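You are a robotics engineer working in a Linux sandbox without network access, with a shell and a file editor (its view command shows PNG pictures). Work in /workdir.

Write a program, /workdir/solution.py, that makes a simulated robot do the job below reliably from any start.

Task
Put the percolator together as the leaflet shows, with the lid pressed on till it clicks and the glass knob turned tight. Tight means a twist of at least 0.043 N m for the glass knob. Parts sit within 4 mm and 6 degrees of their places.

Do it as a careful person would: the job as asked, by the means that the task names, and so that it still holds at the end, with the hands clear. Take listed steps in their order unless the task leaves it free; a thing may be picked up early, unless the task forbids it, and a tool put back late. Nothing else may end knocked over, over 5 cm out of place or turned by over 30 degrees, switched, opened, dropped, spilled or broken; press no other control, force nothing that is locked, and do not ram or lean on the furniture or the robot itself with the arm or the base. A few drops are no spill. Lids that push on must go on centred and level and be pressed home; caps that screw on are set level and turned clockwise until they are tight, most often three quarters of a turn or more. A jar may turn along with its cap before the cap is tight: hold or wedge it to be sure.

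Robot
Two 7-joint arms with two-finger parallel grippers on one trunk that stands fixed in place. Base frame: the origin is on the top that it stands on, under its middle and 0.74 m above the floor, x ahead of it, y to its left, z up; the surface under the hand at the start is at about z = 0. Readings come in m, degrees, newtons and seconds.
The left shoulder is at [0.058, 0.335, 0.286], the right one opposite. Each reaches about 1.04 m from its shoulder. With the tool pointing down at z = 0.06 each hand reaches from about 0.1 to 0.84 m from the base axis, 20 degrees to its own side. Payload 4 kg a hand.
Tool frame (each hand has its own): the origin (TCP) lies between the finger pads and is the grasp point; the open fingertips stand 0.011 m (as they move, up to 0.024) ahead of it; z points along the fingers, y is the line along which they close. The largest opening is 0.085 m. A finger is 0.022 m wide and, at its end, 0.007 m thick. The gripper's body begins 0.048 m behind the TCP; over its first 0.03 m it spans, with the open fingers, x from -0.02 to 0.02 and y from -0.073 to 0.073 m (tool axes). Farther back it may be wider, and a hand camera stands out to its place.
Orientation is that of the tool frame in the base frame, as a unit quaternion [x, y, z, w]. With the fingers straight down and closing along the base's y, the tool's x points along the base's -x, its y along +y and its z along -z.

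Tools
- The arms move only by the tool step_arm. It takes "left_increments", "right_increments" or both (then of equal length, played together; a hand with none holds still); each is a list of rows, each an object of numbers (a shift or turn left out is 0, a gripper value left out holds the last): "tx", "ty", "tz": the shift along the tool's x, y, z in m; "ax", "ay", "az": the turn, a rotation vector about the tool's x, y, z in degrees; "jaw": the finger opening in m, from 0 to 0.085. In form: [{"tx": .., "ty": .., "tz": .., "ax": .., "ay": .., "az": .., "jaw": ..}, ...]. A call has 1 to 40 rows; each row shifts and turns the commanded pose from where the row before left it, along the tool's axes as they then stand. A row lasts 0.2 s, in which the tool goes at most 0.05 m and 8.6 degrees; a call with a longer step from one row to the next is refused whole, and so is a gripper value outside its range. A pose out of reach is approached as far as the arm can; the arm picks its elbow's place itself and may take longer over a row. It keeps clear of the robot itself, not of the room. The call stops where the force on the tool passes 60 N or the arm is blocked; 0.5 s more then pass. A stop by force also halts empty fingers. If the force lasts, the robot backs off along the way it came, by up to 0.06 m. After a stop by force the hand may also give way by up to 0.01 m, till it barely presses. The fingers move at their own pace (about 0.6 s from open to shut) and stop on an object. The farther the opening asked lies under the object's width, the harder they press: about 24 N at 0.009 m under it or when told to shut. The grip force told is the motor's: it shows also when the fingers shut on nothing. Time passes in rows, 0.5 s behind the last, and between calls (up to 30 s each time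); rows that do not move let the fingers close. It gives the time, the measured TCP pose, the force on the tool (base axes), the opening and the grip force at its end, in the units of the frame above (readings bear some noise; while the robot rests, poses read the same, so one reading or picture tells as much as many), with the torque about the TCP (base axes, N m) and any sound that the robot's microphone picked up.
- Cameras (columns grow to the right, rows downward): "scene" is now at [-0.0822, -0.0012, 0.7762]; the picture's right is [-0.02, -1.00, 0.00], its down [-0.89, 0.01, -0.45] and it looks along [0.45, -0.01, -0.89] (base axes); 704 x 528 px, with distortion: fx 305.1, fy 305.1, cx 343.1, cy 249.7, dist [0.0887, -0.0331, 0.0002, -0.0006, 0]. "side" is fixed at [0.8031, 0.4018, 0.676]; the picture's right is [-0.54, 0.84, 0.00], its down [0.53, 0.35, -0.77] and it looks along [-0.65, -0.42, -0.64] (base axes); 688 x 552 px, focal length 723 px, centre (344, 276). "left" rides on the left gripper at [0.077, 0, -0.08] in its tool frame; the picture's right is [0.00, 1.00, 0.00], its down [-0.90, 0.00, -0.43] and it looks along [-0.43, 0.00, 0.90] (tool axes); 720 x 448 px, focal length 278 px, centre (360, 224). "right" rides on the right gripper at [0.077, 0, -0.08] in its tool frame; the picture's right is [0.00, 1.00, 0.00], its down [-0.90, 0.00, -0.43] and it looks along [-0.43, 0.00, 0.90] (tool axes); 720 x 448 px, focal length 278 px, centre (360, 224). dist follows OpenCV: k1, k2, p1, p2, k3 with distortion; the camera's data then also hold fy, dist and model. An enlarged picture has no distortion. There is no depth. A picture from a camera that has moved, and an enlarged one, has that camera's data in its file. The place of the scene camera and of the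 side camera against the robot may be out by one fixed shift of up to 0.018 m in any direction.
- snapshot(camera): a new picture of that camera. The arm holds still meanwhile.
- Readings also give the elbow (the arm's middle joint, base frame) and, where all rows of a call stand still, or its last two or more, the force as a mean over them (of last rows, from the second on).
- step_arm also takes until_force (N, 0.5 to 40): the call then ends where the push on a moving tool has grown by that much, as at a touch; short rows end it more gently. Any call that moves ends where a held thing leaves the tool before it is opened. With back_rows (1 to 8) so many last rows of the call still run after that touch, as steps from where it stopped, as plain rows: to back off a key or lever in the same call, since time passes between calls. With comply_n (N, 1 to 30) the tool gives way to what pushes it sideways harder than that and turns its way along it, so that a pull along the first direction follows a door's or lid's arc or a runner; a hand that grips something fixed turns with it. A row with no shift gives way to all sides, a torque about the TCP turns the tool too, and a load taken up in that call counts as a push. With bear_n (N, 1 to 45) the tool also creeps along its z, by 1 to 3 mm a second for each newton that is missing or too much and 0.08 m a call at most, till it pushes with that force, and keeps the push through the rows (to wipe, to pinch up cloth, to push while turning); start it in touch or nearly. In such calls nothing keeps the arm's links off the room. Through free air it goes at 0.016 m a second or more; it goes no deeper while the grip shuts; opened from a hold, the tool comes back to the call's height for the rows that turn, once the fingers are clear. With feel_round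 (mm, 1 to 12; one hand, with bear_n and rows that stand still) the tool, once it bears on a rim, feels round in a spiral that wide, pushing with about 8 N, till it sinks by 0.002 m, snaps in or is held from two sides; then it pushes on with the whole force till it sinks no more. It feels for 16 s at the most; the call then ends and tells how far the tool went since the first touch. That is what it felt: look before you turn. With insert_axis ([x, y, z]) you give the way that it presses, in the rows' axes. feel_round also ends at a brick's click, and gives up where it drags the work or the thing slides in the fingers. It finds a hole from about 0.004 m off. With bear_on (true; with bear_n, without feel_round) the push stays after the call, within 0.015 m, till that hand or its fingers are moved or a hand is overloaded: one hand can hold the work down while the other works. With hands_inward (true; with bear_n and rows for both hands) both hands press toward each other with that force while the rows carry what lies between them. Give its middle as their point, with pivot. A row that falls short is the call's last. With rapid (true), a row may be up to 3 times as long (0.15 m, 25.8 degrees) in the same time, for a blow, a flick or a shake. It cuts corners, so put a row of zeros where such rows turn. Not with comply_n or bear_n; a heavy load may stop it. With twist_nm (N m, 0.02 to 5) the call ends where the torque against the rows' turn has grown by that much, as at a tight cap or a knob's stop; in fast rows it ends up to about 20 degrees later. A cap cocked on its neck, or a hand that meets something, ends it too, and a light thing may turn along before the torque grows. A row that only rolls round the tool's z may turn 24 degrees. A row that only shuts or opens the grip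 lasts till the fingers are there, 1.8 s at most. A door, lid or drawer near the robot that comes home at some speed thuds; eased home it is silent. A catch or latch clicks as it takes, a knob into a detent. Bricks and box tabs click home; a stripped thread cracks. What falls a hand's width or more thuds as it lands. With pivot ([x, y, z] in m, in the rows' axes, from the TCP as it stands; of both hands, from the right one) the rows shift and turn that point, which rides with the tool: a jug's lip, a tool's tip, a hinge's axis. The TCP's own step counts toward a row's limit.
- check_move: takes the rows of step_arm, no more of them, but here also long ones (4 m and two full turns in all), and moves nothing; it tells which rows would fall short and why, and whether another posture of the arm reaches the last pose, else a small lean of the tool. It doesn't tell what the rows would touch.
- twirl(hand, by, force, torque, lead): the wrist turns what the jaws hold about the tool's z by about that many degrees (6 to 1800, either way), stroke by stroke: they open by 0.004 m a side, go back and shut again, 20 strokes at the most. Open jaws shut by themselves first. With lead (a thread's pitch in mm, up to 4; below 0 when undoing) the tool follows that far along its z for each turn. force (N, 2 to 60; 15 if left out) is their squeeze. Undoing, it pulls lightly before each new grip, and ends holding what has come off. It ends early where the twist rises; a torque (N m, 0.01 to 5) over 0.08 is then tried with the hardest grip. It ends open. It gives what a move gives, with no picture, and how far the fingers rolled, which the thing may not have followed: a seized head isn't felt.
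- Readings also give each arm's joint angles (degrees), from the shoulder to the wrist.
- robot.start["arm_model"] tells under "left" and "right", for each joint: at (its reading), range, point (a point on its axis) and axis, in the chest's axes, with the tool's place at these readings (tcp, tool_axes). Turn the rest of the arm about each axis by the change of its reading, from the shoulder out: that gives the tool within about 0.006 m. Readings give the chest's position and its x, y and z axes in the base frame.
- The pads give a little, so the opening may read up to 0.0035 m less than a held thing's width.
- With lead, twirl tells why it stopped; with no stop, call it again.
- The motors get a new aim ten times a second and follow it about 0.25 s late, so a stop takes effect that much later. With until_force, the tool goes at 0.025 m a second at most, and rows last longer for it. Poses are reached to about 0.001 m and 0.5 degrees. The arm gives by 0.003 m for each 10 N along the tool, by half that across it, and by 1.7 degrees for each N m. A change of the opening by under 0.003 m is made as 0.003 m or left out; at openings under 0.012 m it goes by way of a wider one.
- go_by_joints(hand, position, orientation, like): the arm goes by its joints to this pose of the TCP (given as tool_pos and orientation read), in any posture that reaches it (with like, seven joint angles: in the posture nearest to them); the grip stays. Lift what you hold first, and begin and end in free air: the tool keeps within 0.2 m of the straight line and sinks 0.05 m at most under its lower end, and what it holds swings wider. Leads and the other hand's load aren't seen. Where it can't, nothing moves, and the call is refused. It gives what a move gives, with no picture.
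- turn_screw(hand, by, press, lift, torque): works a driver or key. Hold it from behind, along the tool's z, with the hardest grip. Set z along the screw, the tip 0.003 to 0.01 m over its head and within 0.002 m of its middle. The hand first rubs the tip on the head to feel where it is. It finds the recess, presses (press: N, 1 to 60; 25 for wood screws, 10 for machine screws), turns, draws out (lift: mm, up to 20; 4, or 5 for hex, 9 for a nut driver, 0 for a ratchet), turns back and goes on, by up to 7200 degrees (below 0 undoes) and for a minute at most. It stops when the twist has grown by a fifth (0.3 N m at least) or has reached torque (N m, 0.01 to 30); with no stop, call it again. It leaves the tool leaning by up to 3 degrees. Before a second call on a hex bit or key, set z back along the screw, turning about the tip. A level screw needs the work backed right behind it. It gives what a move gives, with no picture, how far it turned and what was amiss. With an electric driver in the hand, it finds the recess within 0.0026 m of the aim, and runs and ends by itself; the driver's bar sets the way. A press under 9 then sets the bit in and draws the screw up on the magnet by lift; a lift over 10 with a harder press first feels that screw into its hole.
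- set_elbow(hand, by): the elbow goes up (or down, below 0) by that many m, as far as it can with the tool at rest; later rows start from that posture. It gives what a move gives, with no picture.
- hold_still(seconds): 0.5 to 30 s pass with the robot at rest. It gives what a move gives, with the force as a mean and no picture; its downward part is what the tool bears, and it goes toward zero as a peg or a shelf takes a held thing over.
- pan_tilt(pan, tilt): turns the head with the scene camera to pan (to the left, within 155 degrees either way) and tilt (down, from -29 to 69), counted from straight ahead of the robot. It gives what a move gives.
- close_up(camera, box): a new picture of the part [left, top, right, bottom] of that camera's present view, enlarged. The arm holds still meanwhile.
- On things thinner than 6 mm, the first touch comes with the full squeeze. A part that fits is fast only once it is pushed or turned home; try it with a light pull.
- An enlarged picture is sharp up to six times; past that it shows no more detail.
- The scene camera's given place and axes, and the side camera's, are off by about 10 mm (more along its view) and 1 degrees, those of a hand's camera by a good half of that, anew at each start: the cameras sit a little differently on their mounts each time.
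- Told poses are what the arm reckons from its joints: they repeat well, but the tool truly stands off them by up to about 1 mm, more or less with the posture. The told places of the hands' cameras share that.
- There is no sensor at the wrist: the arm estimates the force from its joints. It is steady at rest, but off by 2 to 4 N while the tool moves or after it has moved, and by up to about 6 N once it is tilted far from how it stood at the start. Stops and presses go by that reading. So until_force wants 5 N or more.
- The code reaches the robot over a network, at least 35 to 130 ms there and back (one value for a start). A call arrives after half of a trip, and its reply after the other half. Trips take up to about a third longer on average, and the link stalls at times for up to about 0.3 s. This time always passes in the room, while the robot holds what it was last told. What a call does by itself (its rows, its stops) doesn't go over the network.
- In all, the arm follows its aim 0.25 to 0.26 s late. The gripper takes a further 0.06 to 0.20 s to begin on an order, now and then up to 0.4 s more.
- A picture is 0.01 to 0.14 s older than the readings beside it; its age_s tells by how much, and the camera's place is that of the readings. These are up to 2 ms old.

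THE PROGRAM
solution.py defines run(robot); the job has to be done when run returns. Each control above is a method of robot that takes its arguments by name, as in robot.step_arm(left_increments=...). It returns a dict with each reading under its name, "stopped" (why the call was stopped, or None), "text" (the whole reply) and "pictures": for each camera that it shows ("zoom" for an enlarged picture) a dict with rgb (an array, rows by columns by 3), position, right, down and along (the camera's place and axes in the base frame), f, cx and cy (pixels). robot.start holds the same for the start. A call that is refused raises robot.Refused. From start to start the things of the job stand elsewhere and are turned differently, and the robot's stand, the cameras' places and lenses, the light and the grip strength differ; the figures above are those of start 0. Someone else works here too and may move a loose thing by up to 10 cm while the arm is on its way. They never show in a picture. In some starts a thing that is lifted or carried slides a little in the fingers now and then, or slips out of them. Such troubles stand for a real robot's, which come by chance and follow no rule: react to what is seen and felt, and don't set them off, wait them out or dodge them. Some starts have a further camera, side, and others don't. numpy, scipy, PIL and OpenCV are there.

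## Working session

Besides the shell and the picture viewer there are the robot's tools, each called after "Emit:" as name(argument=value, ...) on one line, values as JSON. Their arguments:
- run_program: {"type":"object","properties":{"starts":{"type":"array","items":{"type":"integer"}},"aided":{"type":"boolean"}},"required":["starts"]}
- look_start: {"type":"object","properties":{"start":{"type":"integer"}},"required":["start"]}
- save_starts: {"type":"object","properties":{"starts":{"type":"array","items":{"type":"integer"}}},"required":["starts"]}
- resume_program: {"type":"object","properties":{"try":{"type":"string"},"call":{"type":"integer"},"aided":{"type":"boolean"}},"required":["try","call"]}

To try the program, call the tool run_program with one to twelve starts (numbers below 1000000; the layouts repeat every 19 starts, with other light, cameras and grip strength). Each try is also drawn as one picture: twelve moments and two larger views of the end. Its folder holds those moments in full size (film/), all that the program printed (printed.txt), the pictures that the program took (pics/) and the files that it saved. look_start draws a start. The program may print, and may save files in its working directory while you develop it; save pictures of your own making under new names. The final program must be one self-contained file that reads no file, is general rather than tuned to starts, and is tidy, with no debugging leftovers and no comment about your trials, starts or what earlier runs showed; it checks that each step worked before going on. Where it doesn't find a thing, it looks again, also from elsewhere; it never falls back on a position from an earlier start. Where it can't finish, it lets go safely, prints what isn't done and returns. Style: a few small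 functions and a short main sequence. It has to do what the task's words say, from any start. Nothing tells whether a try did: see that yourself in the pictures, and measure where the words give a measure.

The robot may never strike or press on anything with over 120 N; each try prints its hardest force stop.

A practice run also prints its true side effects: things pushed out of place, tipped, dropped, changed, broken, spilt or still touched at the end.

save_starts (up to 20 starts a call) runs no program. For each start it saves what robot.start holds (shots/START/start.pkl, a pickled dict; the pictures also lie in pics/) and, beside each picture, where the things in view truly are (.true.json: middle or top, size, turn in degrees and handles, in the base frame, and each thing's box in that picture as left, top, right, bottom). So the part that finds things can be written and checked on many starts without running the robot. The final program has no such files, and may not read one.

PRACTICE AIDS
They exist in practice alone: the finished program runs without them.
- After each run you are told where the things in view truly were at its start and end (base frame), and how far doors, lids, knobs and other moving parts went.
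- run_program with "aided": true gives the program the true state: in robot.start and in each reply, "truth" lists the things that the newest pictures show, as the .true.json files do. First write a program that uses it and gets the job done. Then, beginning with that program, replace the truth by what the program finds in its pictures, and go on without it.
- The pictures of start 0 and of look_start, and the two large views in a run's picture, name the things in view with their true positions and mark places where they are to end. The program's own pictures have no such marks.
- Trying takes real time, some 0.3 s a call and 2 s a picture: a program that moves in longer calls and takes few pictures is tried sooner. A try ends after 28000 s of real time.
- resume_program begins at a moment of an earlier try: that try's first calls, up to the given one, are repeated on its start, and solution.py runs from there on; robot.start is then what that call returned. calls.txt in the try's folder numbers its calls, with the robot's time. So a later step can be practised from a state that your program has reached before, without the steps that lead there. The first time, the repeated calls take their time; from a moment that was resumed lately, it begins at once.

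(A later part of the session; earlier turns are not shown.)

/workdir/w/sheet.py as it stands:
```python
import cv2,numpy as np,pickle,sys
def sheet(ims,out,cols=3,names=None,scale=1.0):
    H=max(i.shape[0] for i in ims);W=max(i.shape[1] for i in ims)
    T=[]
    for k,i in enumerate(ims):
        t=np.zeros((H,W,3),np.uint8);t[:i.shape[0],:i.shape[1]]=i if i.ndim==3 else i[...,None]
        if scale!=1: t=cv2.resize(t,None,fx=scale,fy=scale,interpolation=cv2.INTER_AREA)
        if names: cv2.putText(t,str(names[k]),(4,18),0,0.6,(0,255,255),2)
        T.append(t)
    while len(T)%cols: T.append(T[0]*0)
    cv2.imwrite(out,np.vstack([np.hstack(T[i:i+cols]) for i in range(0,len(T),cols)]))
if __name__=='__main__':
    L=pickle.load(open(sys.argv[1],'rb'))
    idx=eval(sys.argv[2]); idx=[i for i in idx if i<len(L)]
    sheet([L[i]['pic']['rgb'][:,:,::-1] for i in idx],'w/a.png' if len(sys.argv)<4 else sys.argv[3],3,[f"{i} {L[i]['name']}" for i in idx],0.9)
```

```bash
cd /workdir && cat src/e_plan.py dev/hooks.py dev/build.sh
```

```text
# ---------------------------------------------------------------- planning

# Each part is centred on what it goes onto, its foot ends at the seat, and it may come to rest that much short of it.
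Part = namedtuple('Part', 'onto seat short')
PARTS = {
    'stem': Part('pot', 0.004, 0.012),
    'spring': Part('stem', 0.048, 0.01),
    'basket': Part('stem', 0.066, 0.006),
    'filter': Part('basket', 0.070, 0.006),
    'spreader': Part('stem', 0.116, 0.006),
    'lid': Part('pot', 0.122, 0.005),
    'knob': Part('lid', 0.144, 0.004),
}
# A part is gripped on a band of this width, at this height over its foot and this far behind the fingertips.
# It goes into the pot by its first band. The others, of which those with a roll are end to end, serve when it has fallen over.
Band = namedtuple('Band', 'width height depth roll', defaults=[0])
BANDS = {
    'stem': [Band(0.0088, 0.127, 0.012), Band(0.0088, 0.065, 0.012)],
    'spring': [Band(0.0138, 0.011, 0.004), Band(0.0177, 0.009, 0.005, 90)],
    'basket': [Band(0.0134, 0.037, 0.012), Band(0.0822, 0.018, 0.012), Band(0.05, 0.025, -0.022, 90)],
    'filter': [Band(0.0214, 0.010, 0.006), Band(0.0722, 0.001, 0.008)],
    'spreader': [Band(0.0172, 0.009, 0.005)],
    'lid': [Band(0.0298, 0.023, 0.003)],
    'knob': [Band(0.0328, 0.017, 0.005), Band(0.0312, 0.0156, 0.008, 90)],
}
TIPPED = {'basket': [40], 'filter': [70]}  # tilts from which a part drops onto its foot by itself
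LEANS = (-41, 71)  # between these leans the hand stays off the table
Plan = namedtuple('Plan', 'arm part band grasp goal into_pot')


def gape(band):
    return min(band.width + 0.016, 0.085)


def post(x, y, radius, low, high):
    return np.vstack([ring(radius, z, 24)[0] + [x, y, 0] for z in np.arange(low, high, 0.02)])


def cheapest(options, extra):
    """Of the (cost, option) pairs, the one that costs least with its extra cost added."""
    least = np.inf, None
    for cost, option in sorted(options, key=lambda pair: pair[0]):
        if cost < least[0] and (cost := cost + extra(option)) < least[0]:
            least = cost, option
    return least


def grasp_on(part, band, slant):
    """The tool pose that grips the part at this slant to its axis, with the fingertips off the part and the table."""
    depth = abs(np.cos(np.radians(slant))) * band.depth + abs(np.sin(np.radians(slant))) * 0.008
    at = part.at @ tool_pose(UP * band.height, 0, slant, band.roll) @ pose(UP * (depth - fingertip(band.width)))
    corners = list(product((-0.011, 0.011), (-band.width / 2 - 0.004, band.width / 2 + 0.004), [fingertip(band.width)]))
    floor = part.points()[:, 2].min()
    for lift in np.arange(0, 0.012, 0.001):
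        tips = carry(raised(at, lift), corners)
        if min(part.distance(tips).min(), tips[:, 2].min() - floor) > 0.0015:
            break
    return raised(at, lift)


def grasps(part, band):
    """All grasps that close about level, each as its slant, the part turned to face it, and the tool pose."""
    part = lying(part.name, part.middle, heading(part.axis), part.tilt)
    for turn, slant in product(range(0, 360, 15), range(-180, 180, 180 if band.roll else 10)):
        _, lean, roll = attitude(part.at @ tool_pose(UP, turn, slant, band.roll))
        if LEANS[0] < lean < LEANS[1] and abs(roll) < 12:
            turned = Thing(part.name, part.at @ pose(yaw=turn))
            yield slant, turned, grasp_on(turned, band, slant)


def aligned(at, held, foot):
    """The tool pose next to the given one in which the held part stands upright on this point."""
    part = held.moved(at)
    return pose(foot) @ nudge([0, 0, 0, *np.cross(part.axis, UP)]) @ pose(-part.foot) @ at


def viewpoint(at, held, foot):
    """A pose in which the camera sees past the held part, straight down onto the point."""
    back = unit(at[:3, 0] * [1, 1, 0]) * max(held.radius + 0.018, 0.05)
    return aligned(at, held, foot - back + UP * 0.025)


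def hover(arm, grasp):
    """A pose from which to look down on a grasp, leant as little as the reach allows."""
    place = aloft(raised(grasp, 0.1))[:3, 3]
    poses = [tool_pose(place, heading(grasp[:, 0]), lean) for lean in (0, 10, -10, 20, -20, 30, -30, 40)]
    return next((at for at in poses if arm.strain(at) < np.inf), poses[0])


def effort(arm, at):
    """How little a pose suits the arm, the more so if it has been tried in vain."""
    tried = sum(2 + 15 * (gap_between(at, other) < 0.09) for other in arm.tried)
    return arm.strain(at) + 40 * max(0, -arm.side * at[1, 3]) + tried


def crowding(arm, at, band, points, part, others=()):
    """The cost of coming straight down to the part past the points, and of the other poses that go with that."""
    column = [raised(at, z) for z in (0, 0.012, 0.025, 0.06, 0.1, 0.15)]
    strain = max(arm.strain(other) for other in (column[3], *others))
    if strain == np.inf or any(room(other, gape(band), part.points()) < 0 for other in column[:4]):
        return np.inf
    least = min(room(other, gape(band), points) for other in (*column, *others))
    return strain / 2 + 1200 * max(0, 0.02 - least) if least > 0.003 else np.inf


def goal_in_pot(arm, held, band, stack, points):
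    """The best tool pose in which to let go of the part in the pot, as deep as the hand has room, and its cost."""
    inner = np.vstack([[thing.top] if thing.name == 'stem' else thing.points() for thing in stack])
    seat, entry = (stack[0].foot + UP * z for z in (PARTS[held.name].seat, max(thing.top[2] for thing in stack)))
    for drop in np.arange(0, 0.046, 0.002):
        goals = [pose(seat + UP * drop, yaw) @ inv(held.at) for yaw in range(0, 360, 30)]
        if room(goals[0], gape(band), inner) > 0.005:
            return cheapest([(300 * drop + effort(arm, at), at) for at in goals],
                            lambda at: crowding(arm, at, band, points, held.moved(at), [viewpoint(at, held, entry)]))
    return np.inf, None


def goal_on_table(arm, part, band, grasp, places, points):
    """The best tool pose in which to set the part down, nearer to upright or easier to get at, and its cost."""
    held, goals = part.moved(inv(grasp)), []
    for (tilt, height), side in product(rests(part.name, TIPPED), (1, -1)):
        rest = lying(part.name, UP * height, 0, side * tilt).at @ pose(yaw=band.roll) @ inv(held.at)
        if tilt < part.tilt + 20 and LEANS[0] < attitude(rest)[1] < LEANS[1] and abs(attitude(rest)[2]) < 3:
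            goals += [(tilt + cost + effort(arm, at), at)
                      for cost, place in places if tilt < part.tilt - 20 or norm(place - part.middle) > 0.08
                      for yaw in range(0, 360, 30) for at in [pose(place, yaw) @ rest]]
    return cheapest(goals, lambda at: crowding(arm, at, band, points, held.moved(at)))


def easiest(part, arms, stack, places, obstacles):
    """The easiest way to get the part into the pot or, failing that, nearer to it, if there is any."""
    points = {arm: obstacles(arm, part.name) for arm in arms}
    places = [(cost + 8 / (norm(points[arms[0]][:, :2] - place[:2], axis=1).min() + 0.04), place) for cost, place in places]
    goals, options = {}, []
    for arm, band in product(arms, BANDS[part.name][:None if part.tilt > 30 else 1]):
        for slant, turned, grasp in grasps(part, band):
            plan = Plan(arm, turned, band, grasp, None, False)
            options.append((100 + effort(arm, grasp), (slant, plan)))
            if band == BANDS[part.name][0] and abs(slant) <= 40:
                options.append((abs(slant) + effort(arm, grasp), (slant, plan._replace(into_pot=True))))

    def goal(slant, plan):
        arm, part, band, grasp, _, into_pot = plan
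        if (key := (arm, band, slant, into_pot)) not in goals:
            goals[key] = (goal_in_pot(arm, part.moved(inv(grasp)), band, stack, obstacles(arm, part.name, 'pot')) if into_pot
                          else goal_on_table(arm, part, band, grasp, places, points[arm]))
        return goals[key]

    def extra(option):
        arm, part, band, grasp, _, _ = option[1]
        cost = crowding(arm, grasp, band, points[arm], part, [hover(arm, grasp)])
        return cost + goal(*option)[0] if cost < np.inf else cost

    option = cheapest(options, extra)[1]
    return option and option[1]._replace(goal=goal(*option)[1])


# ==== DEV HOOKS ====
import pickle as _pk, time as _tm
_F=open('dev.txt','w');_print=print
def print(*a,**k): _print(*a,file=_F,flush=True); (len(a)==1 and str(a[0])[0] not in ' #') and _print(*a)
_LOG=[];_J=[];_T={};_S={}
_N={'stem':'pump stem','spring':'basket spring','basket':'coffee basket','filter':'filter disc','spreader':'spreader plate','lid':'percolator lid','knob':'glass knob','pot':'percolator pot'}
def _r(v,k=1e3,n=1): return (np.asarray(v,float)*k).round(n).tolist()
def _err(t):
    x=_T.get(_N.get(t.name))
    if not x: return ''
    c=np.array(x['centre'])
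    if t.name=='pot': a=np.radians(x['yaw']); c=c-0.0175*np.array([np.cos(a),np.sin(a),0])
    return f" err{_r(t.middle-c)} tt{x['tilt']}"
def _d(t): return 'None' if t is None else f"{t.name} m{t.match:.2f} {_r(t.foot)} t{t.tilt:.1f}"+_err(t)
class _Robot:
    def __init__(s,r): s.r=r; s.start=r.start; s.Refused=r.Refused; s.n=0; s.t=0
    def __getattr__(s,k):
        def f(**a):
            s.n+=1; r=getattr(s.r,k)(**a)
            if 'truth' in r and r['pictures']:
                for t in r['truth']: _T[t['name']]=t
            if k=='check_move' and 'short' in r['text']: print('   CHECK',r['text'][:200])
            if 't' in r:
                s.t=r['t']; _S['last']=r
                n=[l for l in r['text'].split('head pan')[1].split('\n')[1:] if l and 'so far' not in l]
                if n: print(f'   [{s.n}] NOTE',[l[:90] for l in n])
                for l in r['text'].split('\n'):
                    if 'out of reach' in l: print(f'   [{s.n}] SHORT',l[:6],l[50:190])
                _J.append(r['left_joint angles']+r['right_joint angles'])
                if k=='go_by_joints': print(f'   [{s.n}] UNWIND',a['hand'],_J[-2][7*(a['hand']=='right'):][:7] if len(_J)>1 else '',r[a['hand']+'_joint angles'])
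                for h in ('left','right'):
                    e=r[h+'_elbow']
                    if e[2]<0.3 or abs(e[1])>0.68: print('   ELBOW',h,e,r[h+'_joint angles'])
            for c,p in r.get('pictures',{}).items():
                q={x:y for x,y in p.items() if x!='rgb'}; q['jpg']=cv2.imencode('.jpg',p['rgb'][:,:,::-1],[1,96,cv2.IMWRITE_JPEG_SAMPLING_FACTOR,cv2.IMWRITE_JPEG_SAMPLING_FACTOR_444])[1]
                _LOG.append(dict(call=s.n,cam=a.get('camera'),pic=q,truth=r.get('truth'),name=_S.get('where'),
                    arms={x.name:(x.at,x.opening,x.mount,x.held and (x.held.name,x.held.at)) for x in _S['b'].arms},things={k:t.at for k,t in _S['b'].things.items()},done=list(_S['b'].done)))
            return r
        return f
def _wrap(cls,name,after):
    f=getattr(cls,name)
    def g(s,*a,**k):
        _S['where']=name; n=_S['r'].n
        if name in ('put_in','press_lid','tighten_knob','prepare'): print(f'## {name} {a} call {n} t {_S["r"].t:.0f} pic {len(_LOG)}'); _save()
        pre=s.held if cls is Arm else None
        r=f(s,*a,**k); m=after(s,a,r,pre)
        if m: print(f' {name}[{len(_LOG)-1}]',m)
        return r
    setattr(cls,name,g)
def _save():
    b=_S['b']; _S.setdefault('states',{})[_S['r'].n]=dict(things={k:t.at for k,t in b.things.items()},done=list(b.done),places=list(b.places),drift=b.drift.copy(),mounts=[a.mount for a in b.arms])
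_no=lambda s,a,r,p:None
for _k in ('put_in','press_lid','tighten_knob'): _wrap(Bench,_k,_no)
_wrap(Bench,'prepare',lambda s,a,r,p:f'drift {_r(s.drift)}')
_wrap(Bench,'survey',lambda s,a,r,p:''.join('\n      '+_d(t) for t in s.things.values()))
_wrap(Bench,'calibrate',lambda s,a,r,p:f'{a[0].name} {_r(a[0].mount[:3,3])} {_r(Rotation.from_matrix(a[0].mount[:3,:3]).as_rotvec(degrees=True),1,2)} res {_S.get("res")} '+_d(s.things['pot']))
_ls=least_squares
def least_squares(*a,**k):
    r=_ls(*a,**k); _S['res']=round(abs(r.fun).max()*1e3,2); return r
_wrap(Bench,'inspect',lambda s,a,r,p:_d(s.things[a[1]]))
_wrap(Bench,'choose',lambda s,a,r,p:'NONE' if not r else f"{r.arm.name} grasp {_r(attitude(r.grasp),1,0)} goal {_r(r.goal[:3,3],1e3,0)} {_r(attitude(r.goal),1,0)} pot {r.into_pot} band {BANDS[a[0]].index(r.band)}")
_wrap(Bench,'grip',lambda s,a,r,p:_d(a[1])+f' w {a[0].opening} off {_r(a[0].at[:3,3]-a[3][:3,3])}')
_wrap(Bench,'sight',lambda s,a,r,p:f"{_r(r)} rel pot {_r((r-s.things['pot'].foot)[:2])} m{_S['fit'].match:.2f}"+_err(s.things['pot']))
_wrap(Bench,'in_place',lambda s,a,r,p:f"{'ok' if r else 'NO'} rel {_r(_S['fit'].middle-s.seat(a[1]).middle)} ev {_S['ev'][-2:]} "+_d(_S['fit']))
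_wrap(Bench,'follow_pot',lambda s,a,r,p:(f"moved {r} yaw {heading(s.things['fittings'].at[:,0]):.1f} m{s.things['fittings'].match:.2f} true {[_T.get(_N[k],{}).get('yaw') for k in ('pot','lid','knob')]} z {s.plan.arm.at[2,3]:.4f} Mz {_S['last'][s.plan.arm.name+'_moment'][2]}" if r is None or r>0.005 or 'knob' in s.done else None) if s.plan else None)
_wrap(Arm,'check_grip',lambda s,a,r,p:f"shift {_r(s.held.middle-p.middle)} turn {angle(s.held.axis,p.axis):.1f} "+_d(s.held.moved(s.at)))
_wrap(Arm,'lower',lambda s,a,r,p:(f"off {_r(s.at[:3,3]-a[0][:3,3])} foot {s.held.moved(s.at).foot[2]*1e3:.1f} F {_S['last'][s.name+'_ft_force']}" if s.held else None))
_fit=fit
def fit(*a,**k):
    _S['fit']=_fit(*a,**k); return _S['fit']
_ev=View.evidence
def _e(s,*a):
    r=_ev(s,*a); _S.setdefault('ev',[]).append(round(float(r),2)); return r
View.evidence=_e
_best=best
def best(x):
    r=_best(x)
    if r: _S['fit']=r
    return r
_init=Bench.__init__
def _i(s,r): _S['b']=s; _init(s,r)
Bench.__init__=_i
_run=run
def run(robot):
    _S['r']=_Robot(robot)
    try: _run(_S['r'])
    finally:
        _pk.dump(_LOG,open('log.pkl','wb')); _pk.dump(_S.get('states'),open('states.pkl','wb')); print('   JOINTS',np.min(_J,0).round(),np.max(_J,0).round()); np.save('joints.npy',_J); print('calls',_S['r'].n,'t',_S['r'].t)
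#!/bin/bash
cd /workdir; if [ "$1" = final ]; then cat src/*.py > solution.py; else cat src/*.py dev/hooks.py $1 > solution.py; fi; python3 -c "import ast;ast.parse(open('solution.py').read())"; wc -l solution.py
```

```bash
cd /workdir && cat -n src/f_task.py
```

```text
     1	
     2	
     3	# ---------------------------------------------------------------- the job
     4	
     5	TILES = list(product((0.28, 0.68), (0.33, 0, -0.33)))  # the middles of the scene camera's close-ups
     6	
     7	
     8	class Bench:
     9	    """The robot, and what it knows of the things before it."""
    10	
    11	    def __init__(self, robot):
    12	        self.robot = robot
    13	        self.arms = [Arm(robot, 'left', 1), Arm(robot, 'right', -1)]
    14	        self.things = {}  # where each thing on the table was last seen
    15	        self.done = []  # the parts that are in the pot
    16	        self.places = []  # where a part could be set down
    17	        self.mistaken = []  # places where a closer look did not bear out a match
    18	        self.drift = np.zeros(3)  # the error of the scene camera's place
    19	        self.scene = self.plan = None
    20	
    21	    def seat(self, name):
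    22	        return Thing(name, pose(self.things['pot'].foot + UP * PARTS[name].seat))
    23	
    24	    def stack(self):
    25	        return [self.things['pot'], *map(self.seat, self.done)]
    26	
    27	    def others(self, *but):
    28	        return [thing for name, thing in self.things.items() if name not in but]
    29	
    30	    def spread(self):
    31	        """The outline of all that is known to stand on the table."""
    32	        points = np.vstack([arm.shoulder for arm in self.arms] + [thing.points() for thing in self.others()])
    33	        return cv2.convexHull(np.float32(points[:, :2]).copy())
    34	
    35	    def obstacles(self, arm, *but):
    36	        robot = [post(0, 0, 0.06, 0, 0.7)] + [post(*other.shoulder[:2], 0.07, 0, 0.35) for other in self.arms]
    37	        robot += [post(*other.home[:2, 3], 0.08, 0.34, 0.7) for other in self.arms if other is not arm]
    38	        parts = self.stack()[1:] if 'pot' in self.things and 'pot' not in but else []
    39	        return np.vstack(robot + [thing.points() for thing in self.others(*but) + parts])
    40	
    41	    def park(self, *but):
    42	        for arm in self.arms:
    43	            if arm not in but:
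    44	                arm.park(self.obstacles(arm))
    45	
    46	    def travel(self, arm, goal):
    47	        self.park(arm)
    48	        arm.travel(goal, self.obstacles(arm))
    49	
    50	    # ------------------------------------------------------------ looking
    51	
    52	    def scene_view(self, point, radius):
    53	        picture = close_up(self.robot, 'scene', self.scene, np.array(point), radius)
    54	        return View({**picture, 'position': picture['position'] + self.drift})
    55	
    56	    def hand_views(self):
    57	        """Close-ups from the hands, high over one part of the table after another."""
    58	        for (x, y), arm in product(((0.3, 0.1), (0.3, 0.35), (0.55, 0.35), (0.55, 0.1)), self.arms):
    59	            if not arm.held:
    60	                self.travel(arm, tool_pose((x, y * arm.side, 0.36)))
    61	                yield [(arm.look(centre, 0.12), centre, 0.1) for centre in grid((x, y * arm.side), 0.09, 0.18)]
    62	
    63	    def pick_out(self, name, sights, fallen):
    64	        """The best match for a thing in these views, away from what is known to be something else."""
    65	        found = best(Thing(name, thing.at, thing.match - 2 * max(0, outside(self.spread(), thing.middle) - 0.18))
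    66	                     for view, centre, span in sights for thing in find(view.cover(self.others()), name, centre, span, fallen)
    67	                     if all(norm(thing.middle - place) > 0.02 for place in self.mistaken))
    68	        return found if seen(found) else None
    69	
    70	    def survey(self, names, wanted):
    71	        """Looks for the named things with the scene camera, and goes on with the hands' for the one that is wanted."""
    72	        self.park(*(arm for arm in self.arms if arm.held))
    73	        sights = [(self.scene_view((*centre, 0), 0.2), centre, 0.2) for centre in TILES]
    74	        views = [view for view, *_ in sights]
    75	        self.things = {thing.name: thing for thing in self.others(*names)}
    76	        self.things['leaflet'] = find_leaflet(self.scene_view((0.4, 0, 0), 1), views)
    77	        for name in names:
    78	            found = self.pick_out(name, sights, fallen=name == wanted and self.plan is not None)
    79	            if name == wanted and not found:
    80	                found = next(filter(None, (self.pick_out(name, nearer, True) for nearer in self.hand_views())), None)
    81	            if found and name == 'pot':
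    82	                self.set_pot(found, views, found.foot[2])
    83	            elif found:
    84	                self.things[name] = found
    85	        self.places = bare_places(views, self.spread())
    86	        if wanted not in self.things:
    87	            self.mistaken = []
    88	            raise Trouble(f'the {wanted} is nowhere to be seen')
    89	
    90	    def facing(self):
    91	        return heading(self.things['fittings'].at[:, 0]) if 'fittings' in self.things else None
    92	
    93	    def set_pot(self, seen, views, floor=0.):
    94	        self.things['pot'] = Thing('pot', pose((*seen.foot[:2], floor)))
    95	        self.things['fittings'] = find_fittings(views, self.things['pot'], self.stack()[1:], self.facing())
    96	
    97	    def follow_pot(self, views, span):
    98	        """Finds the pot again, by its rim or its lid. Tells how far it has moved, or None if it isn't seen."""
    99	        pot = self.things['pot']
   100	        marks = [pot] * ('lid' not in self.done) + [self.seat('lid')] * ('spreader' in self.done)
   101	        found = best(fit(thing, views, (5, 5, 0.5, 0, 0, 0), 0.0015, 0.006) for mark in marks
   102	                     for thing in search(views[0], mark.name, mark.foot, span, [(0, mark.middle[2] - 0.004)]))
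   103	        if seen(found):
   104	            self.set_pot(found, views)
   105	            return norm(found.foot[:2] - pot.foot[:2])
   106	
   107	    def calibrate(self, arm):
   108	        """Finds how the hand's camera sits on its mount, from where the pot shows when seen from five sides."""
   109	        sights, arm.mount = [], np.eye(4)
   110	        for turn, offset in ((0, (0, 0, 0.17)), (100, (0, 0.04, 0.09)), (0, (-0.06, 0, 0.08)), (-100, (0, -0.04, 0.09)),
   111	                             (0, (0.02, 0, 0.08))):
   112	            pot = self.things['pot']
   113	            yaw = heading(pot.foot - arm.shoulder) + turn
   114	            self.travel(arm, tool_pose(carry(pose(pot.top, yaw), offset), yaw))
   115	            view = arm.look(pot.top, 0.085 if sights else 0.18)
   116	            found = best(find(view, 'pot', pot.foot, 0.04 if sights else 0.13))
   117	            if not seen(found):
   118	                del self.things['pot']
   119	                raise Trouble('the pot is not where it was')
   120	            found = fit(found, [view], (5, 5, 10, 1, 1, 0), 0.0015, 0.005)
   121	            self.things['pot'] = Thing('pot', pose((*found.top[:2], 0)))
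   122	            sights.append((view.told, carry(view.to_camera, found.top)))
   123	
   124	        def misses(guess):
   125	            rim = [*guess[6:], pot.height]
   126	            return np.concatenate([carry(told @ nudge(guess[:6]), point) - rim for told, point in sights] + [guess[:6] * 0.02])
   127	
   128	        solved = least_squares(misses, [0] * 6 + [*pot.foot[:2]], x_scale=0.01, loss='soft_l1', f_scale=0.0005)
   129	        if abs(solved.fun).max() > 0.004:
   130	            raise Trouble('the views of the pot do not agree')
   131	        arm.mount = nudge(solved.x[:6])
   132	        self.follow_pot([arm.look(pot.top, 0.11)], 0.02)
   133	
   134	    def prepare(self):
   135	        """Finds the pot, puts the three cameras right by it, and then finds the parts."""
   136	        self.robot.pan_tilt(pan=0, tilt=58)
   137	        self.scene = View(self.robot.snapshot(camera='scene')['pictures']['scene'])
   138	        self.survey(['pot'], 'pot')
   139	        for arm in self.arms:
   140	            self.calibrate(arm)
   141	        self.park()
   142	        pot = self.things['pot']
   143	        view = self.scene_view(pot.middle, 0.13)
   144	        found = best(fit(thing, [view], (20, 20, 20, 1, 1, 0), 0.003, 0.01) for thing in find(view, 'pot', pot.foot, 0.05))
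   145	        if seen(found):
   146	            self.drift += pot.middle - found.middle
   147	        self.survey(self.loose(), 'stem')
   148	
   149	    def loose(self):
   150	        """The parts that are not yet in the pot, those that are easiest to see first."""
   151	        return [name for name in ('basket', 'lid', 'filter', 'spreader', 'stem', 'knob', 'spring') if name not in self.done]
   152	
   153	    def inspect(self, arm, name):
   154	        """Finds the part again from above, with its neighbours, and returns a close view of it."""
   155	        part = self.things.pop(name)
   156	        view = arm.look(part.middle, 0.16)
   157	        for other in self.others('leaflet', 'pot', 'fittings'):
   158	            found = refit(other, [view], 0.003, 0.01)
   159	            if found.match > 0.5:
   160	                self.things[other.name] = found
   161	        for guess in apart(find(view.cover(self.others()), name, part.middle, 0.12, part.tilt > 30), 0.04, 3):
   162	            view = arm.look(guess.middle, 1.3 * guess.size + 0.015).cover(self.others())
   163	            found = best(find(view, name, guess.middle, 0.015, part.tilt > 30))
   164	            if seen(found):
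   165	                self.things[name] = found
   166	                return view
   167	        self.mistaken.append(part.middle)
   168	        raise Trouble(f'the {name} is not where it was seen')
   169	
   170	    def sight(self, arm, goal):
   171	        """Brings the held part next to the pot's axis, and returns the point at which it has to enter."""
   172	        for _ in range(4):
   173	            entry = self.things['pot'].foot + UP * max(thing.top[2] for thing in self.stack())
   174	            self.travel(arm, viewpoint(goal, arm.held, entry))
   175	            view = arm.look(entry, 0.075).cover([arm.held.moved(arm.at)])
   176	            moved = self.follow_pot([view], 0.03)
   177	            if moved is not None and moved < 0.008:
   178	                break
   179	            if moved is None:
   180	                arm.go(raised(arm.at, 0.1))
   181	                if self.follow_pot([arm.look(entry, 0.2).cover([arm.held.moved(arm.at)])], 0.13) is None:
   182	                    self.survey(['pot'], 'pot')
   183	        else:
   184	            raise Trouble('the pot is not found again')
   185	        arm.check_grip()
   186	        onto = next(thing for thing in self.stack() if thing.name == PARTS[arm.held.name].onto)
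   187	        if onto.name == 'stem':
   188	            view = arm.look(onto.top, 0.015).cover([arm.held.moved(arm.at)])
   189	            onto = Thing('tip', pose(onto.top - UP * Thing('tip').height))
   190	        onto = fit(onto, [view], (2, 2, 0.3, 0, 0, 0), 0.001, 0.004)
   191	        return np.r_[onto.top[:2], entry[2]]
   192	
   193	    def in_place(self, arm, name):
   194	        """The part as two views into the pot show it, if it sits where it belongs."""
   195	        views = []
   196	        for turn in (-40, 40):
   197	            pot = self.things['pot']
   198	            yaw = heading(pot.foot - arm.shoulder) + turn
   199	            self.travel(arm, tool_pose(carry(pose(pot.foot, yaw), (0.02, 0, 0.23)), yaw))
   200	            if not views:
   201	                self.follow_pot([arm.look(pot.top, 0.1)], 0.03)
   202	            seat = self.seat(name)
   203	            views.append(arm.look(seat.middle, seat.size + 0.012))
   204	        rest = [thing for thing in self.stack() if thing.name != name]
   205	        part = fit(seat, views, (2, 2, 3, 1, 1, 0), 0.0015, 0.004, rest)
   206	        shown = np.mean([view.evidence(part, rest) for view in views]) > 0.35
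   207	        off = part.middle - seat.middle
   208	        return part if shown and max(norm(off[:2]), abs(off[2])) < 0.004 and part.tilt < 5 else None
   209	
   210	    # ------------------------------------------------------------ handling
   211	
   212	    def choose(self, name):
   213	        """The easiest plan that is within reach all the way."""
   214	        for _ in range(4):
   215	            plan = easiest(self.things[name], self.arms, self.stack(), self.places, self.obstacles)
   216	            if not plan:
   217	                return None
   218	            arm, grasp, goal = plan.arm, plan.grasp, plan.goal
   219	            self.park(arm)
   220	            if arm.reaches([aloft(arm.at), hover(arm, grasp), aloft(grasp), grasp, aloft(grasp), aloft(goal), goal]):
   221	                return plan
   222	            arm.tried += [grasp, goal]
   223	
   224	    def grip(self, arm, part, band, grasp):
   225	        arm.move(raised(grasp, 0.02))
   226	        arm.lower(grasp)
   227	        if arm.at[2, 3] > grasp[2, 3] + 0.004:
   228	            raise Trouble(f'the fingers met something beside the {part.name}')
   229	        arm.jaw(0)
   230	        if abs(arm.opening - band.width) > 0.004:
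   231	            raise Trouble(f'the fingers missed the {part.name}')
   232	        arm.held = part.moved(inv(arm.at))
   233	
   234	    def pick(self, name):
   235	        """Takes the part from the table, after a look from above and another from close by."""
   236	        plan = self.choose(name)
   237	        for _ in range(3):
   238	            place = self.things[name].middle
   239	            arm = plan.arm if plan else min(self.arms, key=lambda arm: abs(norm(place - arm.shoulder) - 0.45))
   240	            self.travel(arm, hover(arm, plan.grasp if plan else tool_pose(place, heading(place - arm.shoulder))))
   241	            view = self.inspect(arm, name)
   242	            plan = self.choose(name)
   243	            if not plan:
   244	                raise Trouble(f'no hand can take the {name} as it lies')
   245	            if plan.arm is arm and norm(self.things[name].middle - place) < 0.04:
   246	                break
   247	        arm = plan.arm
   248	        arm.tried.append(plan.grasp)
   249	        arm.jaw(gape(plan.band))
   250	        self.travel(arm, raised(plan.grasp, 0.045))
   251	        closer = arm.look(plan.part.middle, 1.3 * plan.part.size + 0.005).cover(self.others(name))
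   252	        part = refit(plan.part, [view, closer], 0.0015, 0.004)
   253	        if not seen(refit(part, [closer], 0.0006, 0.001)):
   254	            raise Trouble(f'the {name} has moved')
   255	        self.plan = plan._replace(part=part, grasp=part.at @ inv(plan.part.at) @ plan.grasp)
   256	        self.grip(arm, part, plan.band, self.plan.grasp)
   257	        arm.tried.append(plan.goal)
   258	        del self.things[name]
   259	        return self.plan
   260	
   261	    def let_go(self, arm):
   262	        arm.jaw(arm.opening + 0.01)
   263	        arm.go(raised(arm.at, max(0.05, 0.2 - arm.at[2, 3])))
   264	
   265	    def set_down(self, arm, goal):
   266	        self.travel(arm, raised(goal, 0.03))
   267	        arm.lower(raised(goal, -0.008))
   268	        self.things[arm.held.name] = arm.held.moved(arm.at)
   269	        self.let_go(arm)
   270	
   271	    def insert(self, arm, goal):
   272	        """Lowers the held part to its seat. Where it catches, it is lifted, sighted anew and tried a little aside."""
   273	        name, end = arm.held.name, self.plan.part.moved(goal @ inv(self.plan.grasp)).foot[2]
   274	        for aside in ((0, 0), (1.3, 0), (-1.3, 0), (0, 1.2), (0, -1.2), (2.8, 0), (-2.8, 0)):
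   275	            entry, aside = self.sight(arm, goal), goal[:3, :2] @ aside * [0.001, 0.001, 0]
   276	            for height in (0.025, 0.014, 0.005):
   277	                arm.move(aligned(goal, arm.held, entry + aside + UP * height))
   278	            # The basket's long tube takes the stem along, back to the middle of the pot.
   279	            middle = self.things['pot'].foot if name == 'basket' else entry
   280	            arm.lower(aligned(goal, arm.held, np.r_[middle[:2], end - 0.002] + aside))
   281	            if arm.held.moved(arm.at).foot[2] < end + PARTS[name].short:
   282	                return self.let_go(arm)
   283	        raise Trouble(f'the {name} does not go in')
   284	
   285	    def bring(self, name):
   286	        """Takes the part to the pot, after setting it upright or within easier reach where that is needed."""
   287	        for _ in range(5):
   288	            plan = self.pick(name)
   289	            if plan.into_pot:
   290	                return self.insert(plan.arm, plan.goal)
   291	            self.set_down(plan.arm, plan.goal)
   292	        raise Trouble(f'the {name} does not stand up')
   293	
   294	    def put_in(self, name):
   295	        taken = name not in self.things and self.plan and self.plan.part.name == name
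   296	        if not (taken and self.in_place(self.plan.arm, name)):
   297	            if name not in self.things:
   298	                self.survey(self.loose(), name)
   299	            self.bring(name)
   300	            if not self.in_place(self.plan.arm, name):
   301	                raise Trouble(f'the {name} is not seen in its place')
   302	        self.done.append(name)
   303	        self.mistaken = []
   304	        for arm in self.arms:
   305	            arm.tried = []
   306	
   307	    def regrip(self, name, turn):
   308	        """Grips the topmost part from straight above, the hand turned by so much from its middle position."""
   309	        arm = min(self.arms, key=lambda arm: arm.strain(tool_pose(self.seat(name).top, heading(self.seat(name).top - arm.shoulder)))
   310	                  + (arm is not self.plan.arm))
   311	        part = self.in_place(arm, name)
   312	        if not part:
   313	            raise Trouble(f'the {name} is not seen in its place')
   314	        part = Thing(name, pose((*part.middle[:2], self.seat(name).foot[2]), heading(part.foot - arm.shoulder) + turn))
   315	        band = BANDS[name][0]
   316	        arm.jaw(gape(band))
   317	        self.travel(arm, raised(grasp_on(part, band, 0), 0.04))
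   318	        self.grip(arm, part, band, grasp_on(part, band, 0))
   319	        arm.held = None
   320	        return arm, part, band
   321	
   322	    def press_lid(self):
   323	        arm = self.regrip('lid', 0)[0]
   324	        for force in (30, 45, 45):
   325	            arm.step([{}] * 12, bear_n=force)
   326	            if any(arm.clicked for arm in self.arms):
   327	                return self.let_go(arm)
   328	        raise Trouble('the lid does not click')
   329	
   330	    def tighten_knob(self):
   331	        """Turns the knob while pressing the pot onto the table, till the pot turns along. That takes a twist well above tight."""
   332	        arm, knob, band = self.regrip('knob', 72)
   333	        grasp, before = grasp_on(knob, band, 0), self.facing()
   334	        for stroke in range(1, 49):
   335	            arm.step([{'az': 6}] * 3, bear_n=10)
   336	            self.follow_pot([arm.look(self.things['pot'].top, 0.12)], 0.01)
   337	            if wrap(before - self.facing()) > 6:
   338	                self.let_go(arm)
   339	                if not self.in_place(arm, 'knob') or wrap(before - self.facing()) < 4:
   340	                    raise Trouble('the knob is not sure to be tight')
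   341	                return
   342	            if stroke % 8 == 0:
   343	                arm.jaw(gape(band))
   344	                grasp[:2, 3] = self.things['pot'].foot[:2]
   345	                arm.go(raised(grasp, 0.01))
   346	                self.grip(arm, knob, band, grasp)
   347	                arm.held = None
   348	        raise Trouble('the knob does not get tight')
   349	
   350	    def recover(self):
   351	        """Sets down whatever is held where it was taken from, and parks the arms."""
   352	        for arm in self.arms:
   353	            if arm.held:
   354	                self.set_down(arm, self.plan.grasp)
   355	            elif arm.at[2, 3] < 0.2:
   356	                self.let_go(arm)
   357	        self.park()
   358	
   359	
   360	def attempt(bench, step):
   361	    """Tells whether the step worked, at the first go or a later one."""
   362	    for retry in range(8):
   363	        try:
   364	            if retry:
   365	                bench.recover()
   366	            step()
   367	            return True
   368	        except (Trouble, bench.robot.Refused) as trouble:
   369	            print(trouble)
   370	    return False
   371	
   372	
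   373	def run(robot):
   374	    bench = Bench(robot)
   375	    steps = [('find the pot and its parts', bench.prepare)]
   376	    for name in PARTS:
   377	        steps.append((f'put in the {name}', partial(bench.put_in, name)))
   378	        if name == 'lid':
   379	            steps.append(('press the lid home', bench.press_lid))
   380	    steps.append(('turn the knob tight', bench.tighten_knob))
   381	    while steps and attempt(bench, steps[0][1]):
   382	        steps.pop(0)
   383	    attempt(bench, bench.recover)
   384	    print('Not done: ' + ', '.join(title for title, _ in steps) if steps else 'The percolator is together.')
```

View /workdir/start0/pics/000_scene.png

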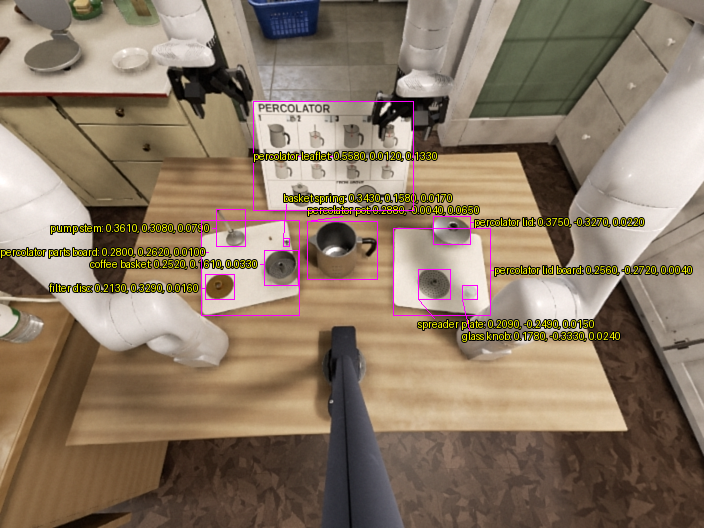

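```bash
cd /workdir && cat dev/lib.py dev/t_plan.py dev/t_mc.py dev/ed.py && ls runs | tail -30 && cat runs/022_start12/dev.txt | tail -50
```

```text
import sys,pickle,glob,json,time,types
sys.path[:0]=['/workdir/w']
from sheet import sheet
import numpy as np,cv2
cv2.setNumThreads(1)
def source(): return ''.join(open(f).read() for f in sorted(glob.glob('/workdir/src/*.py')))
open('/workdir/w/sol.py','w').write(source())
from sol import *
import sol
NAME={'stem':'pump stem','spring':'basket spring','basket':'coffee basket','filter':'filter disc','spreader':'spreader plate','lid':'percolator lid','knob':'glass knob','pot':'percolator pot','leaflet':'percolator leaflet'}
def true(start):
    T={}
    for s in (start%19,start%19+19):
      for f in glob.glob(f'/workdir/shots/{s}/pics/*.true.json'):
        for t in json.load(open(f))['things']: T[t['name']]=t
    out={k:T[n] for k,n in NAME.items() if n in T}
    for k,t in out.items():
        t['c']=np.array(t['centre'])
        if k=='pot': a=np.radians(t['yaw']); t['c']=t['c']-0.0175*np.array([np.cos(a),np.sin(a),0])
    return out
def draw(view,things,im=None,col=(0,0,255)):
    if im is None: im=(255*np.clip(view.image,0,1)**1.5).astype(np.uint8)[:,:,::-1].copy()
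    for t in things:
        for p in view.project(carry(t.at,view.marks(t)[0])): cv2.circle(im,tuple(np.round(p*16).astype(int).tolist()),10,col,-1,cv2.LINE_AA,4)
    return im
def mountof(x):
    m=np.eye(4); m[:3,:3]=Rotation.from_rotvec(x[:3]).as_matrix().T; m[:3,3]=x[3:6]; return m
def tool(r,h):
    T=np.eye(4);T[:3,:3]=Rotation.from_quat(r[h+'_orientation']).as_matrix();T[:3,3]=r[h+'_tool_pos']; return T
SURVEY=sorted(glob.glob('/workdir/runs/01[34]_start*'),key=lambda s:int(s.split('start')[1]))
def crop(v,things,c,r,n=280,gain=1.5):
    p=v.project(c); w=int(r/v.pixel(c)); k=n/(2*w)
    im=cv2.resize(cv2.getRectSubPix(v.image[:,:,::-1].copy(),(2*w,2*w),tuple(p)),(n,n),interpolation=cv2.INTER_CUBIC)
    im=(255*np.clip((im-im.mean())*gain+.5,0,1)).astype(np.uint8)
    for t in things:
        for q in v.project(carry(t.at,v.marks(t)[0])): cv2.circle(im,tuple(((q-p)*k+n/2-.5).round().astype(int).tolist()),1,(0,0,255),-1)
    return im
def tile(s,c):
    L=pickle.load(open([x for x in SURVEY if x.endswith('start%d'%s)][0]+'/log.pkl','rb'))
    return min([View(l['pic']) for l in L[1:]],key=lambda v:norm(v.project(c)-[352,262]))
def load(run):
    d=sorted(glob.glob(f'/workdir/runs/{run}') or glob.glob(f'/workdir/runs/{run}*'))[0]; L=pickle.load(open(d+'/log.pkl','rb'))
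    for l in L: l['pic']['rgb']=cv2.imdecode(l['pic']['jpg'],1)[:,:,::-1]
    return L
def view(l,cover=True):
    if l['cam']=='scene': return View(l['pic'])
    at,op,mount,held=l['arms'][l['cam']]; v=View(l['pic'],mount)
    return v.cover([Hand(at,op)]) if cover else v
def held(l):
    at,op,mount,h=l['arms'][l['cam']]; return Thing(h[0],at@h[1])
def known(l): return {k:Thing(k,a) for k,a in l['things'].items()}
def truth(l,k):
    return next((t for t in l['truth'] or [] if t['name']==NAME[k]),None)
np.set_printoptions(suppress=True,linewidth=200)
def polar(v,at,h,r0,r1,n=160,m=720,gain=2):
    a=np.linspace(0,2*np.pi,m,endpoint=False)+np.radians(heading(carry(inv(at),v.eye))); r=np.linspace(r1,r0,n)[:,None]/1e3
    P=carry(at,np.dstack([r*np.cos(a),r*np.sin(a),h/1e3+0*r*a]))
    im=cv2.remap(v.image[:,:,::-1].copy(),v.project(P).astype(np.float32),None,cv2.INTER_CUBIC)
    im=(255*np.clip((im-im.mean())*gain+.5,0,1)).astype(np.uint8)
    for k in range(int(np.ceil(r0)),int(r1)+1):
        y=int(round((r1-k)/(r1-r0)*(n-1)))
        for x in range(0,m,90): cv2.line(im,(x,y),(x+6,y),(0,0,255),1)
        cv2.putText(im,str(k),(8,y+4),0,.35,(0,255,255),1)
    return im
def old(run,i):
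    C=pickle.load(open('/workdir/w/cal8.pkl','rb')); l=_old(run)[i]; return View(l['pic'],mountof(C[l['hand']])),l
@lru_cache
def _old(run): return pickle.load(open(f'/workdir/runs/{run}_start4/log.pkl','rb'))
def centre(v,z=0.016):
    h,w=v.open.shape; d=inv(v.to_camera)[:3,:3]@np.r_[(np.array([w/2,h/2])-v.centre)/v.f,1]; return v.eye+d*(z-v.eye[2])/d[2]
from lib import *
def bench(s):
    class R: pass
    R.start=pickle.load(open(f'/workdir/shots/{s}/start.pkl','rb'))
    b=Bench(R); T=true(s)
    for k,t in T.items():
        if k=='leaflet': b.things[k]=Thing(k,pose(t['c']*[1,1,0],t['yaw']+90))
        elif k=='pot': b.things[k]=Thing(k,pose(t['c']*[1,1,0])); b.things['fittings']=Thing('fittings',pose(t['c']*[1,1,0],t['yaw']))
        else:
            yaw={(6,'knob'):-100,(10,'spring'):90}.get((s%19,k),0)
            b.things[k]=Thing(k,pose(t['c'],yaw,t['tilt'])@pose(-Thing(k).middle))
    d=[x for x in SURVEY if int(x.split('start')[1])%19==s%19][0]
    b.places=bare_places([View(l['pic']) for l in pickle.load(open(d+'/log.pkl','rb'))[1:]],b.spread())
    return b
def plan(b,name): return easiest(b.things[name],b.arms,b.stack(),b.places,b.obstacles)
if __name__=='__main__':
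  for s in eval(sys.argv[1]):
    b=bench(s); out=f'{s:2d}'; t0=time.time()
    for name in PARTS:
        for k in range(4):
            p=plan(b,name)
            if not p: out+=f' {name} NONE'; break
            g=attitude(p.grasp); out+=f" |{name[:3]} {p.arm.name[0]} {g[0]:.0f},{g[1]:.0f}"
            new=p.part.moved(p.goal@inv(p.grasp))
            if p.into_pot: out+=f" d{(new.foot[2]-PARTS[name].seat)*1e3:.0f}"; break
            b.things[name]=new; out+=f' ->t{new.tilt:.0f} {np.round(attitude(p.goal)[:2])} {new.foot.round(2)}'
        t=b.things.pop(name); b.done.append(name)
    print(out,f'{time.time()-t0:.0f}s',flush=True)
from t_plan import *
from multiprocessing import Pool
def one(seed):
    rng=np.random.default_rng(seed); s=seed%19; b=bench(s); name=list(PARTS)[rng.integers(7)] if len(sys.argv)<4 else sys.argv[3]; fallen=sys.argv[2]=='fallen'
    if fallen and len(sys.argv)<4: name=['stem','spring','basket','knob'][rng.integers(4)]
    for k in PARTS:
        if k==name: break
        t=b.things.pop(k); b.done.append(k)
    t0=b.things.pop(name); pts=b.obstacles(b.arms[0])
    while True:
        a=rng.uniform(0,6.283); c=t0.middle[:2]+rng.uniform(0.05,0.1)*np.array([np.cos(a),np.sin(a)])
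        R=rests(name); tilt,h=R[rng.integers(1,len(R))] if fallen else R[0]
        if name=='basket' and fallen: tilt,h=R[1]
        t=Thing(name,pose((*c,h),rng.uniform(0,360),tilt)@pose(-Thing(name).middle))
        if t.distance(pts).min()>0.005 and min(norm(c-x.middle[:2])-x.radius for x in b.others('leaflet','fittings'))>t.radius and min(norm(c-x.shoulder[:2]) for x in b.arms)>0.07+t.radius: break
    b.things[name]=t; out=f'{seed} L{s} {name} {c.round(2)} t{tilt} h{heading(t.axis):.0f}'; t0=time.time()
    for k in range(5):
        p=plan(b,name)
        if not p: out+=' NONE'; break
        g=attitude(p.grasp); out+=f" |{p.arm.name[0]} {g[0]:.0f},{g[1]:.0f}"
        new=p.part.moved(p.goal@inv(p.grasp))
        if p.into_pot: out+=f" d{(new.foot[2]-PARTS[name].seat)*1e3:.0f}"; break
        out+=f' b{BANDS[name].index(p.band)}->t{new.tilt:.0f} {new.foot[:2].round(2)}'
        b.things[name]=Thing(name,pose(new.middle*[1,1,0])) if round(new.tilt) in TIPPED.get(name,[]) else new
    else: out+=' LOOP'
    return out+f' {time.time()-t0:.0f}s'
if __name__=='__main__':
    with Pool(2) as p:
        for o in p.imap(one,eval(sys.argv[1])): print(o,flush=True)
class Ed:
    def __init__(s,f): s.p='/workdir/'+f; s.s=open(s.p).read()
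    def r(s,a,b):
        assert s.s.count(a)==1,(s.s.count(a),a); s.s=s.s.replace(a,b); return s
    def between(s,a,b,new):
        i=s.s.index(a); j=s.s.index(b,i) if b else len(s.s); s.s=s.s[:i]+new+s.s[j:]; return s
    def w(s): open(s.p,'w').write(s.s)
014_start33
014_start34
014_start35
014_start36
014_start37
015_start4
016_start4
017_start4
018_start1
018_start2
018_start3
018_start4
019_start0
019_start1
019_start10
019_start13
019_start2
019_start3
019_start6
019_start7
020_start10
021_start10
022_start0
022_start1
022_start10
022_start11
022_start12
022_start5
022_start8
022_start9
 in_place[81] ok rel [0.6, 0.1, 1.6] ev [0.85, 0.85] lid m0.87 [343.1, -0.6, 123.6] t0.1 err[0.1, 0.4, 1.6] tt0
 grip[81] lid m0.00 [343.1, -0.6, 122.0] t0.0 err[0.1, 0.4, 0.0] tt0 w 0.0295 off [0.4, 0.1, -0.5]
## put_in ('knob',) call 240 t 370 pic 82
 choose[81] right grasp [-15.0, -20.0, -0.0] goal [345.0, 4.0, 175.0] [60.0, -20.0, -0.0] pot True band 0
 inspect[83] knob m0.49 [252.1, -399.8, 4.9] t0.0 err[-0.9, 0.2, -3.5] tt0
 choose[83] right grasp [-15.0, -20.0, -0.0] goal [345.0, 4.0, 175.0] [60.0, -20.0, -0.0] pot True band 0
 grip[84] knob m0.54 [253.3, -400.1, 9.0] t0.0 err[0.3, -0.1, 0.6] tt0 w 0.0336 off [0.3, 0.7, 0.5]
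 check_grip[86] shift [-0.7, -0.5, 0.8] turn 0.3 knob m0.55 [316.7, -45.6, 174.4] t0.3 err[-0.2, -0.6, 0.0] tt0
 sight[86] [343.2, -1.2, 150.0] rel pot [-0.0, -0.1] m0.83 err[-0.8, 0.1, -0.5] tt0
   [261] NOTE ['stopped in row 3 (right hand): the force on the tool changed by as much as was asked; the ']
 lower[86] off [-0.4, 0.1, 4.0] foot 146.0 F [-0.3, -0.7, 1.6]
 in_place[89] ok rel [0.6, 0.2, 2.5] ev [0.61, 0.58] knob m0.57 [343.2, -0.3, 146.5] t0.2 err[-0.8, -0.4, 1.1] tt0
## tighten_knob () call 268 t 407 pic 90
 follow_pot[90] moved 0.0004316617667492621 yaw -106.1 m0.58 true [-107.0, 37.0, 172.0] z 0.2300 Mz -0.31
 in_place[92] ok rel [0.4, 0.1, 2.3] ev [0.63, 0.61] knob m0.59 [343.4, -0.4, 146.3] t0.1 err[-0.6, -0.4, 0.9] tt0
 grip[92] knob m0.00 [343.4, -0.4, 144.0] t0.0 err[-0.6, -0.4, -1.4] tt0 w 0.0331 off [0.1, -0.2, -0.1]
 follow_pot[93] moved 0.0005518719136347122 yaw -106.1 m0.00 true [-107.0, 37.0, 154.0] z 0.1785 Mz -0.11
 follow_pot[94] moved 0.00027928799419938446 yaw -106.1 m0.00 true [-107.0, 37.0, 136.0] z 0.1784 Mz -0.12
 follow_pot[95] moved 0.00017008364604820036 yaw -106.1 m0.00 true [-107.0, 37.0, 118.0] z 0.1781 Mz -0.11
 follow_pot[96] moved 0.0001128550251285898 yaw -106.1 m0.00 true [-107.0, 37.0, 100.0] z 0.1780 Mz -0.15
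 follow_pot[97] moved 0.00039649107693191045 yaw -106.1 m0.00 true [-107.0, 37.0, 82.0] z 0.1779 Mz -0.15
 follow_pot[98] moved 0.00035770060490157996 yaw -106.3 m0.36 true [-107.0, 37.0, 64.0] z 0.1777 Mz -0.16
 follow_pot[99] moved 0.00032827604386233126 yaw -106.3 m0.63 true [-107.0, 37.0, 46.0] z 0.1777 Mz -0.21
 follow_pot[100] moved 0.00026652630551798217 yaw -107.1 m0.68 true [-107.0, 37.0, 27.0] z 0.1776 Mz -0.22
 grip[100] knob m0.00 [343.4, -0.4, 144.0] t0.0 err[-0.6, -0.4, -0.4] tt0 w 0.0336 off [0.0, 0.3, 0.1]
 follow_pot[101] moved 0.0006629124848035898 yaw -107.1 m0.00 true [-107.0, 37.0, 9.0] z 0.1787 Mz -0.05
 follow_pot[102] moved 0.00012095296548978253 yaw -107.1 m0.00 true [-107.0, 37.0, -9.0] z 0.1787 Mz -0.27
 follow_pot[103] moved 0.0004654673463378582 yaw -107.1 m0.00 true [-107.0, 37.0, -27.0] z 0.1785 Mz -0.15
 follow_pot[104] moved 0.00011708972864091617 yaw -107.1 m0.00 true [-107.0, 37.0, -45.0] z 0.1784 Mz -0.25
 follow_pot[105] moved 0.00033739573035624374 yaw -107.1 m0.00 true [-107.0, 37.0, -63.0] z 0.1780 Mz -0.21
 follow_pot[106] moved 0.00026289959083151666 yaw -106.1 m0.39 true [-107.0, 38.0, -81.0] z 0.1778 Mz -0.24
 follow_pot[107] moved 0.00026585855067782723 yaw -106.1 m0.62 true [-107.0, 37.0, -99.0] z 0.1777 Mz -0.22
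 follow_pot[108] moved 0.00022331722493774216 yaw -106.9 m0.71 true [-107.0, 37.0, -117.0] z 0.1777 Mz -0.19
 grip[108] knob m0.00 [343.4, -0.4, 144.0] t0.0 err[-0.6, -1.4, 0.6] tt0 w 0.0336 off [0.3, -0.5, -0.3]
 follow_pot[109] moved 0.00047425447447645294 yaw -106.9 m0.00 true [-107.0, 37.0, -135.0] z 0.1783 Mz -0.05
 follow_pot[110] moved 0.00010553837564994609 yaw -106.9 m0.00 true [-107.0, 38.0, -153.0] z 0.1782 Mz -0.12
 follow_pot[111] moved 0.0003714150868824479 yaw -106.9 m0.00 true [-107.0, 38.0, -171.0] z 0.1780 Mz -0.24
 follow_pot[112] moved 0.0003829371079277346 yaw -106.9 m0.00 true [-108.0, 37.0, 171.0] z 0.1780 Mz -0.16
 follow_pot[113] moved 0.0015134871083799443 yaw -106.9 m0.00 true [-124.0, 19.0, 154.0] z 0.1777 Mz -0.15
 follow_pot[114] moved 0.000305962530930063 yaw -106.9 m0.00 true [-141.0, 0.0, 135.0] z 0.1777 Mz -0.04
 follow_pot[115] moved 0.0004994713861410041 yaw -106.9 m0.00 true [-158.0, -17.0, 118.0] z 0.1777 Mz 0.05
 follow_pot[116] moved 0.00016044522728257227 yaw -89.9 m0.18 true [-175.0, -35.0, 100.0] z 0.1777 Mz -0.16
 grip[116] knob m0.00 [343.4, -0.4, 144.0] t0.0 err[-1.6, -2.4, 1.6] tt0 w 0.0331 off [0.9, 0.1, 0.4]
 follow_pot[117] moved 0.0010707720213020972 yaw 168.0 m0.58 true [168.0, -53.0, 82.0] z 0.1796 Mz 0.01
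 follow_pot[118] moved 0.0009617935458216099 yaw 170.2 m0.36 true [168.0, -53.0, 82.0] z 0.2301 Mz -0.16
 in_place[120] ok rel [0.4, 0.1, -1.0] ev [0.69, 0.63] knob m0.56 [344.8, 2.9, 143.0] t0.3 err[-0.2, -0.2, 0.6] tt0
The percolator is together.
   JOINTS [ -21.   -5.  -45.   83.   -7.   25. -102.  -43.   -7.  -70.   38.   -3.
   17. -108.] [ 48.  37.  30. 134.  20.  89. 155.  60.  63.  -6. 138.  46.  95. 143.]
calls 352 t 538.9
```

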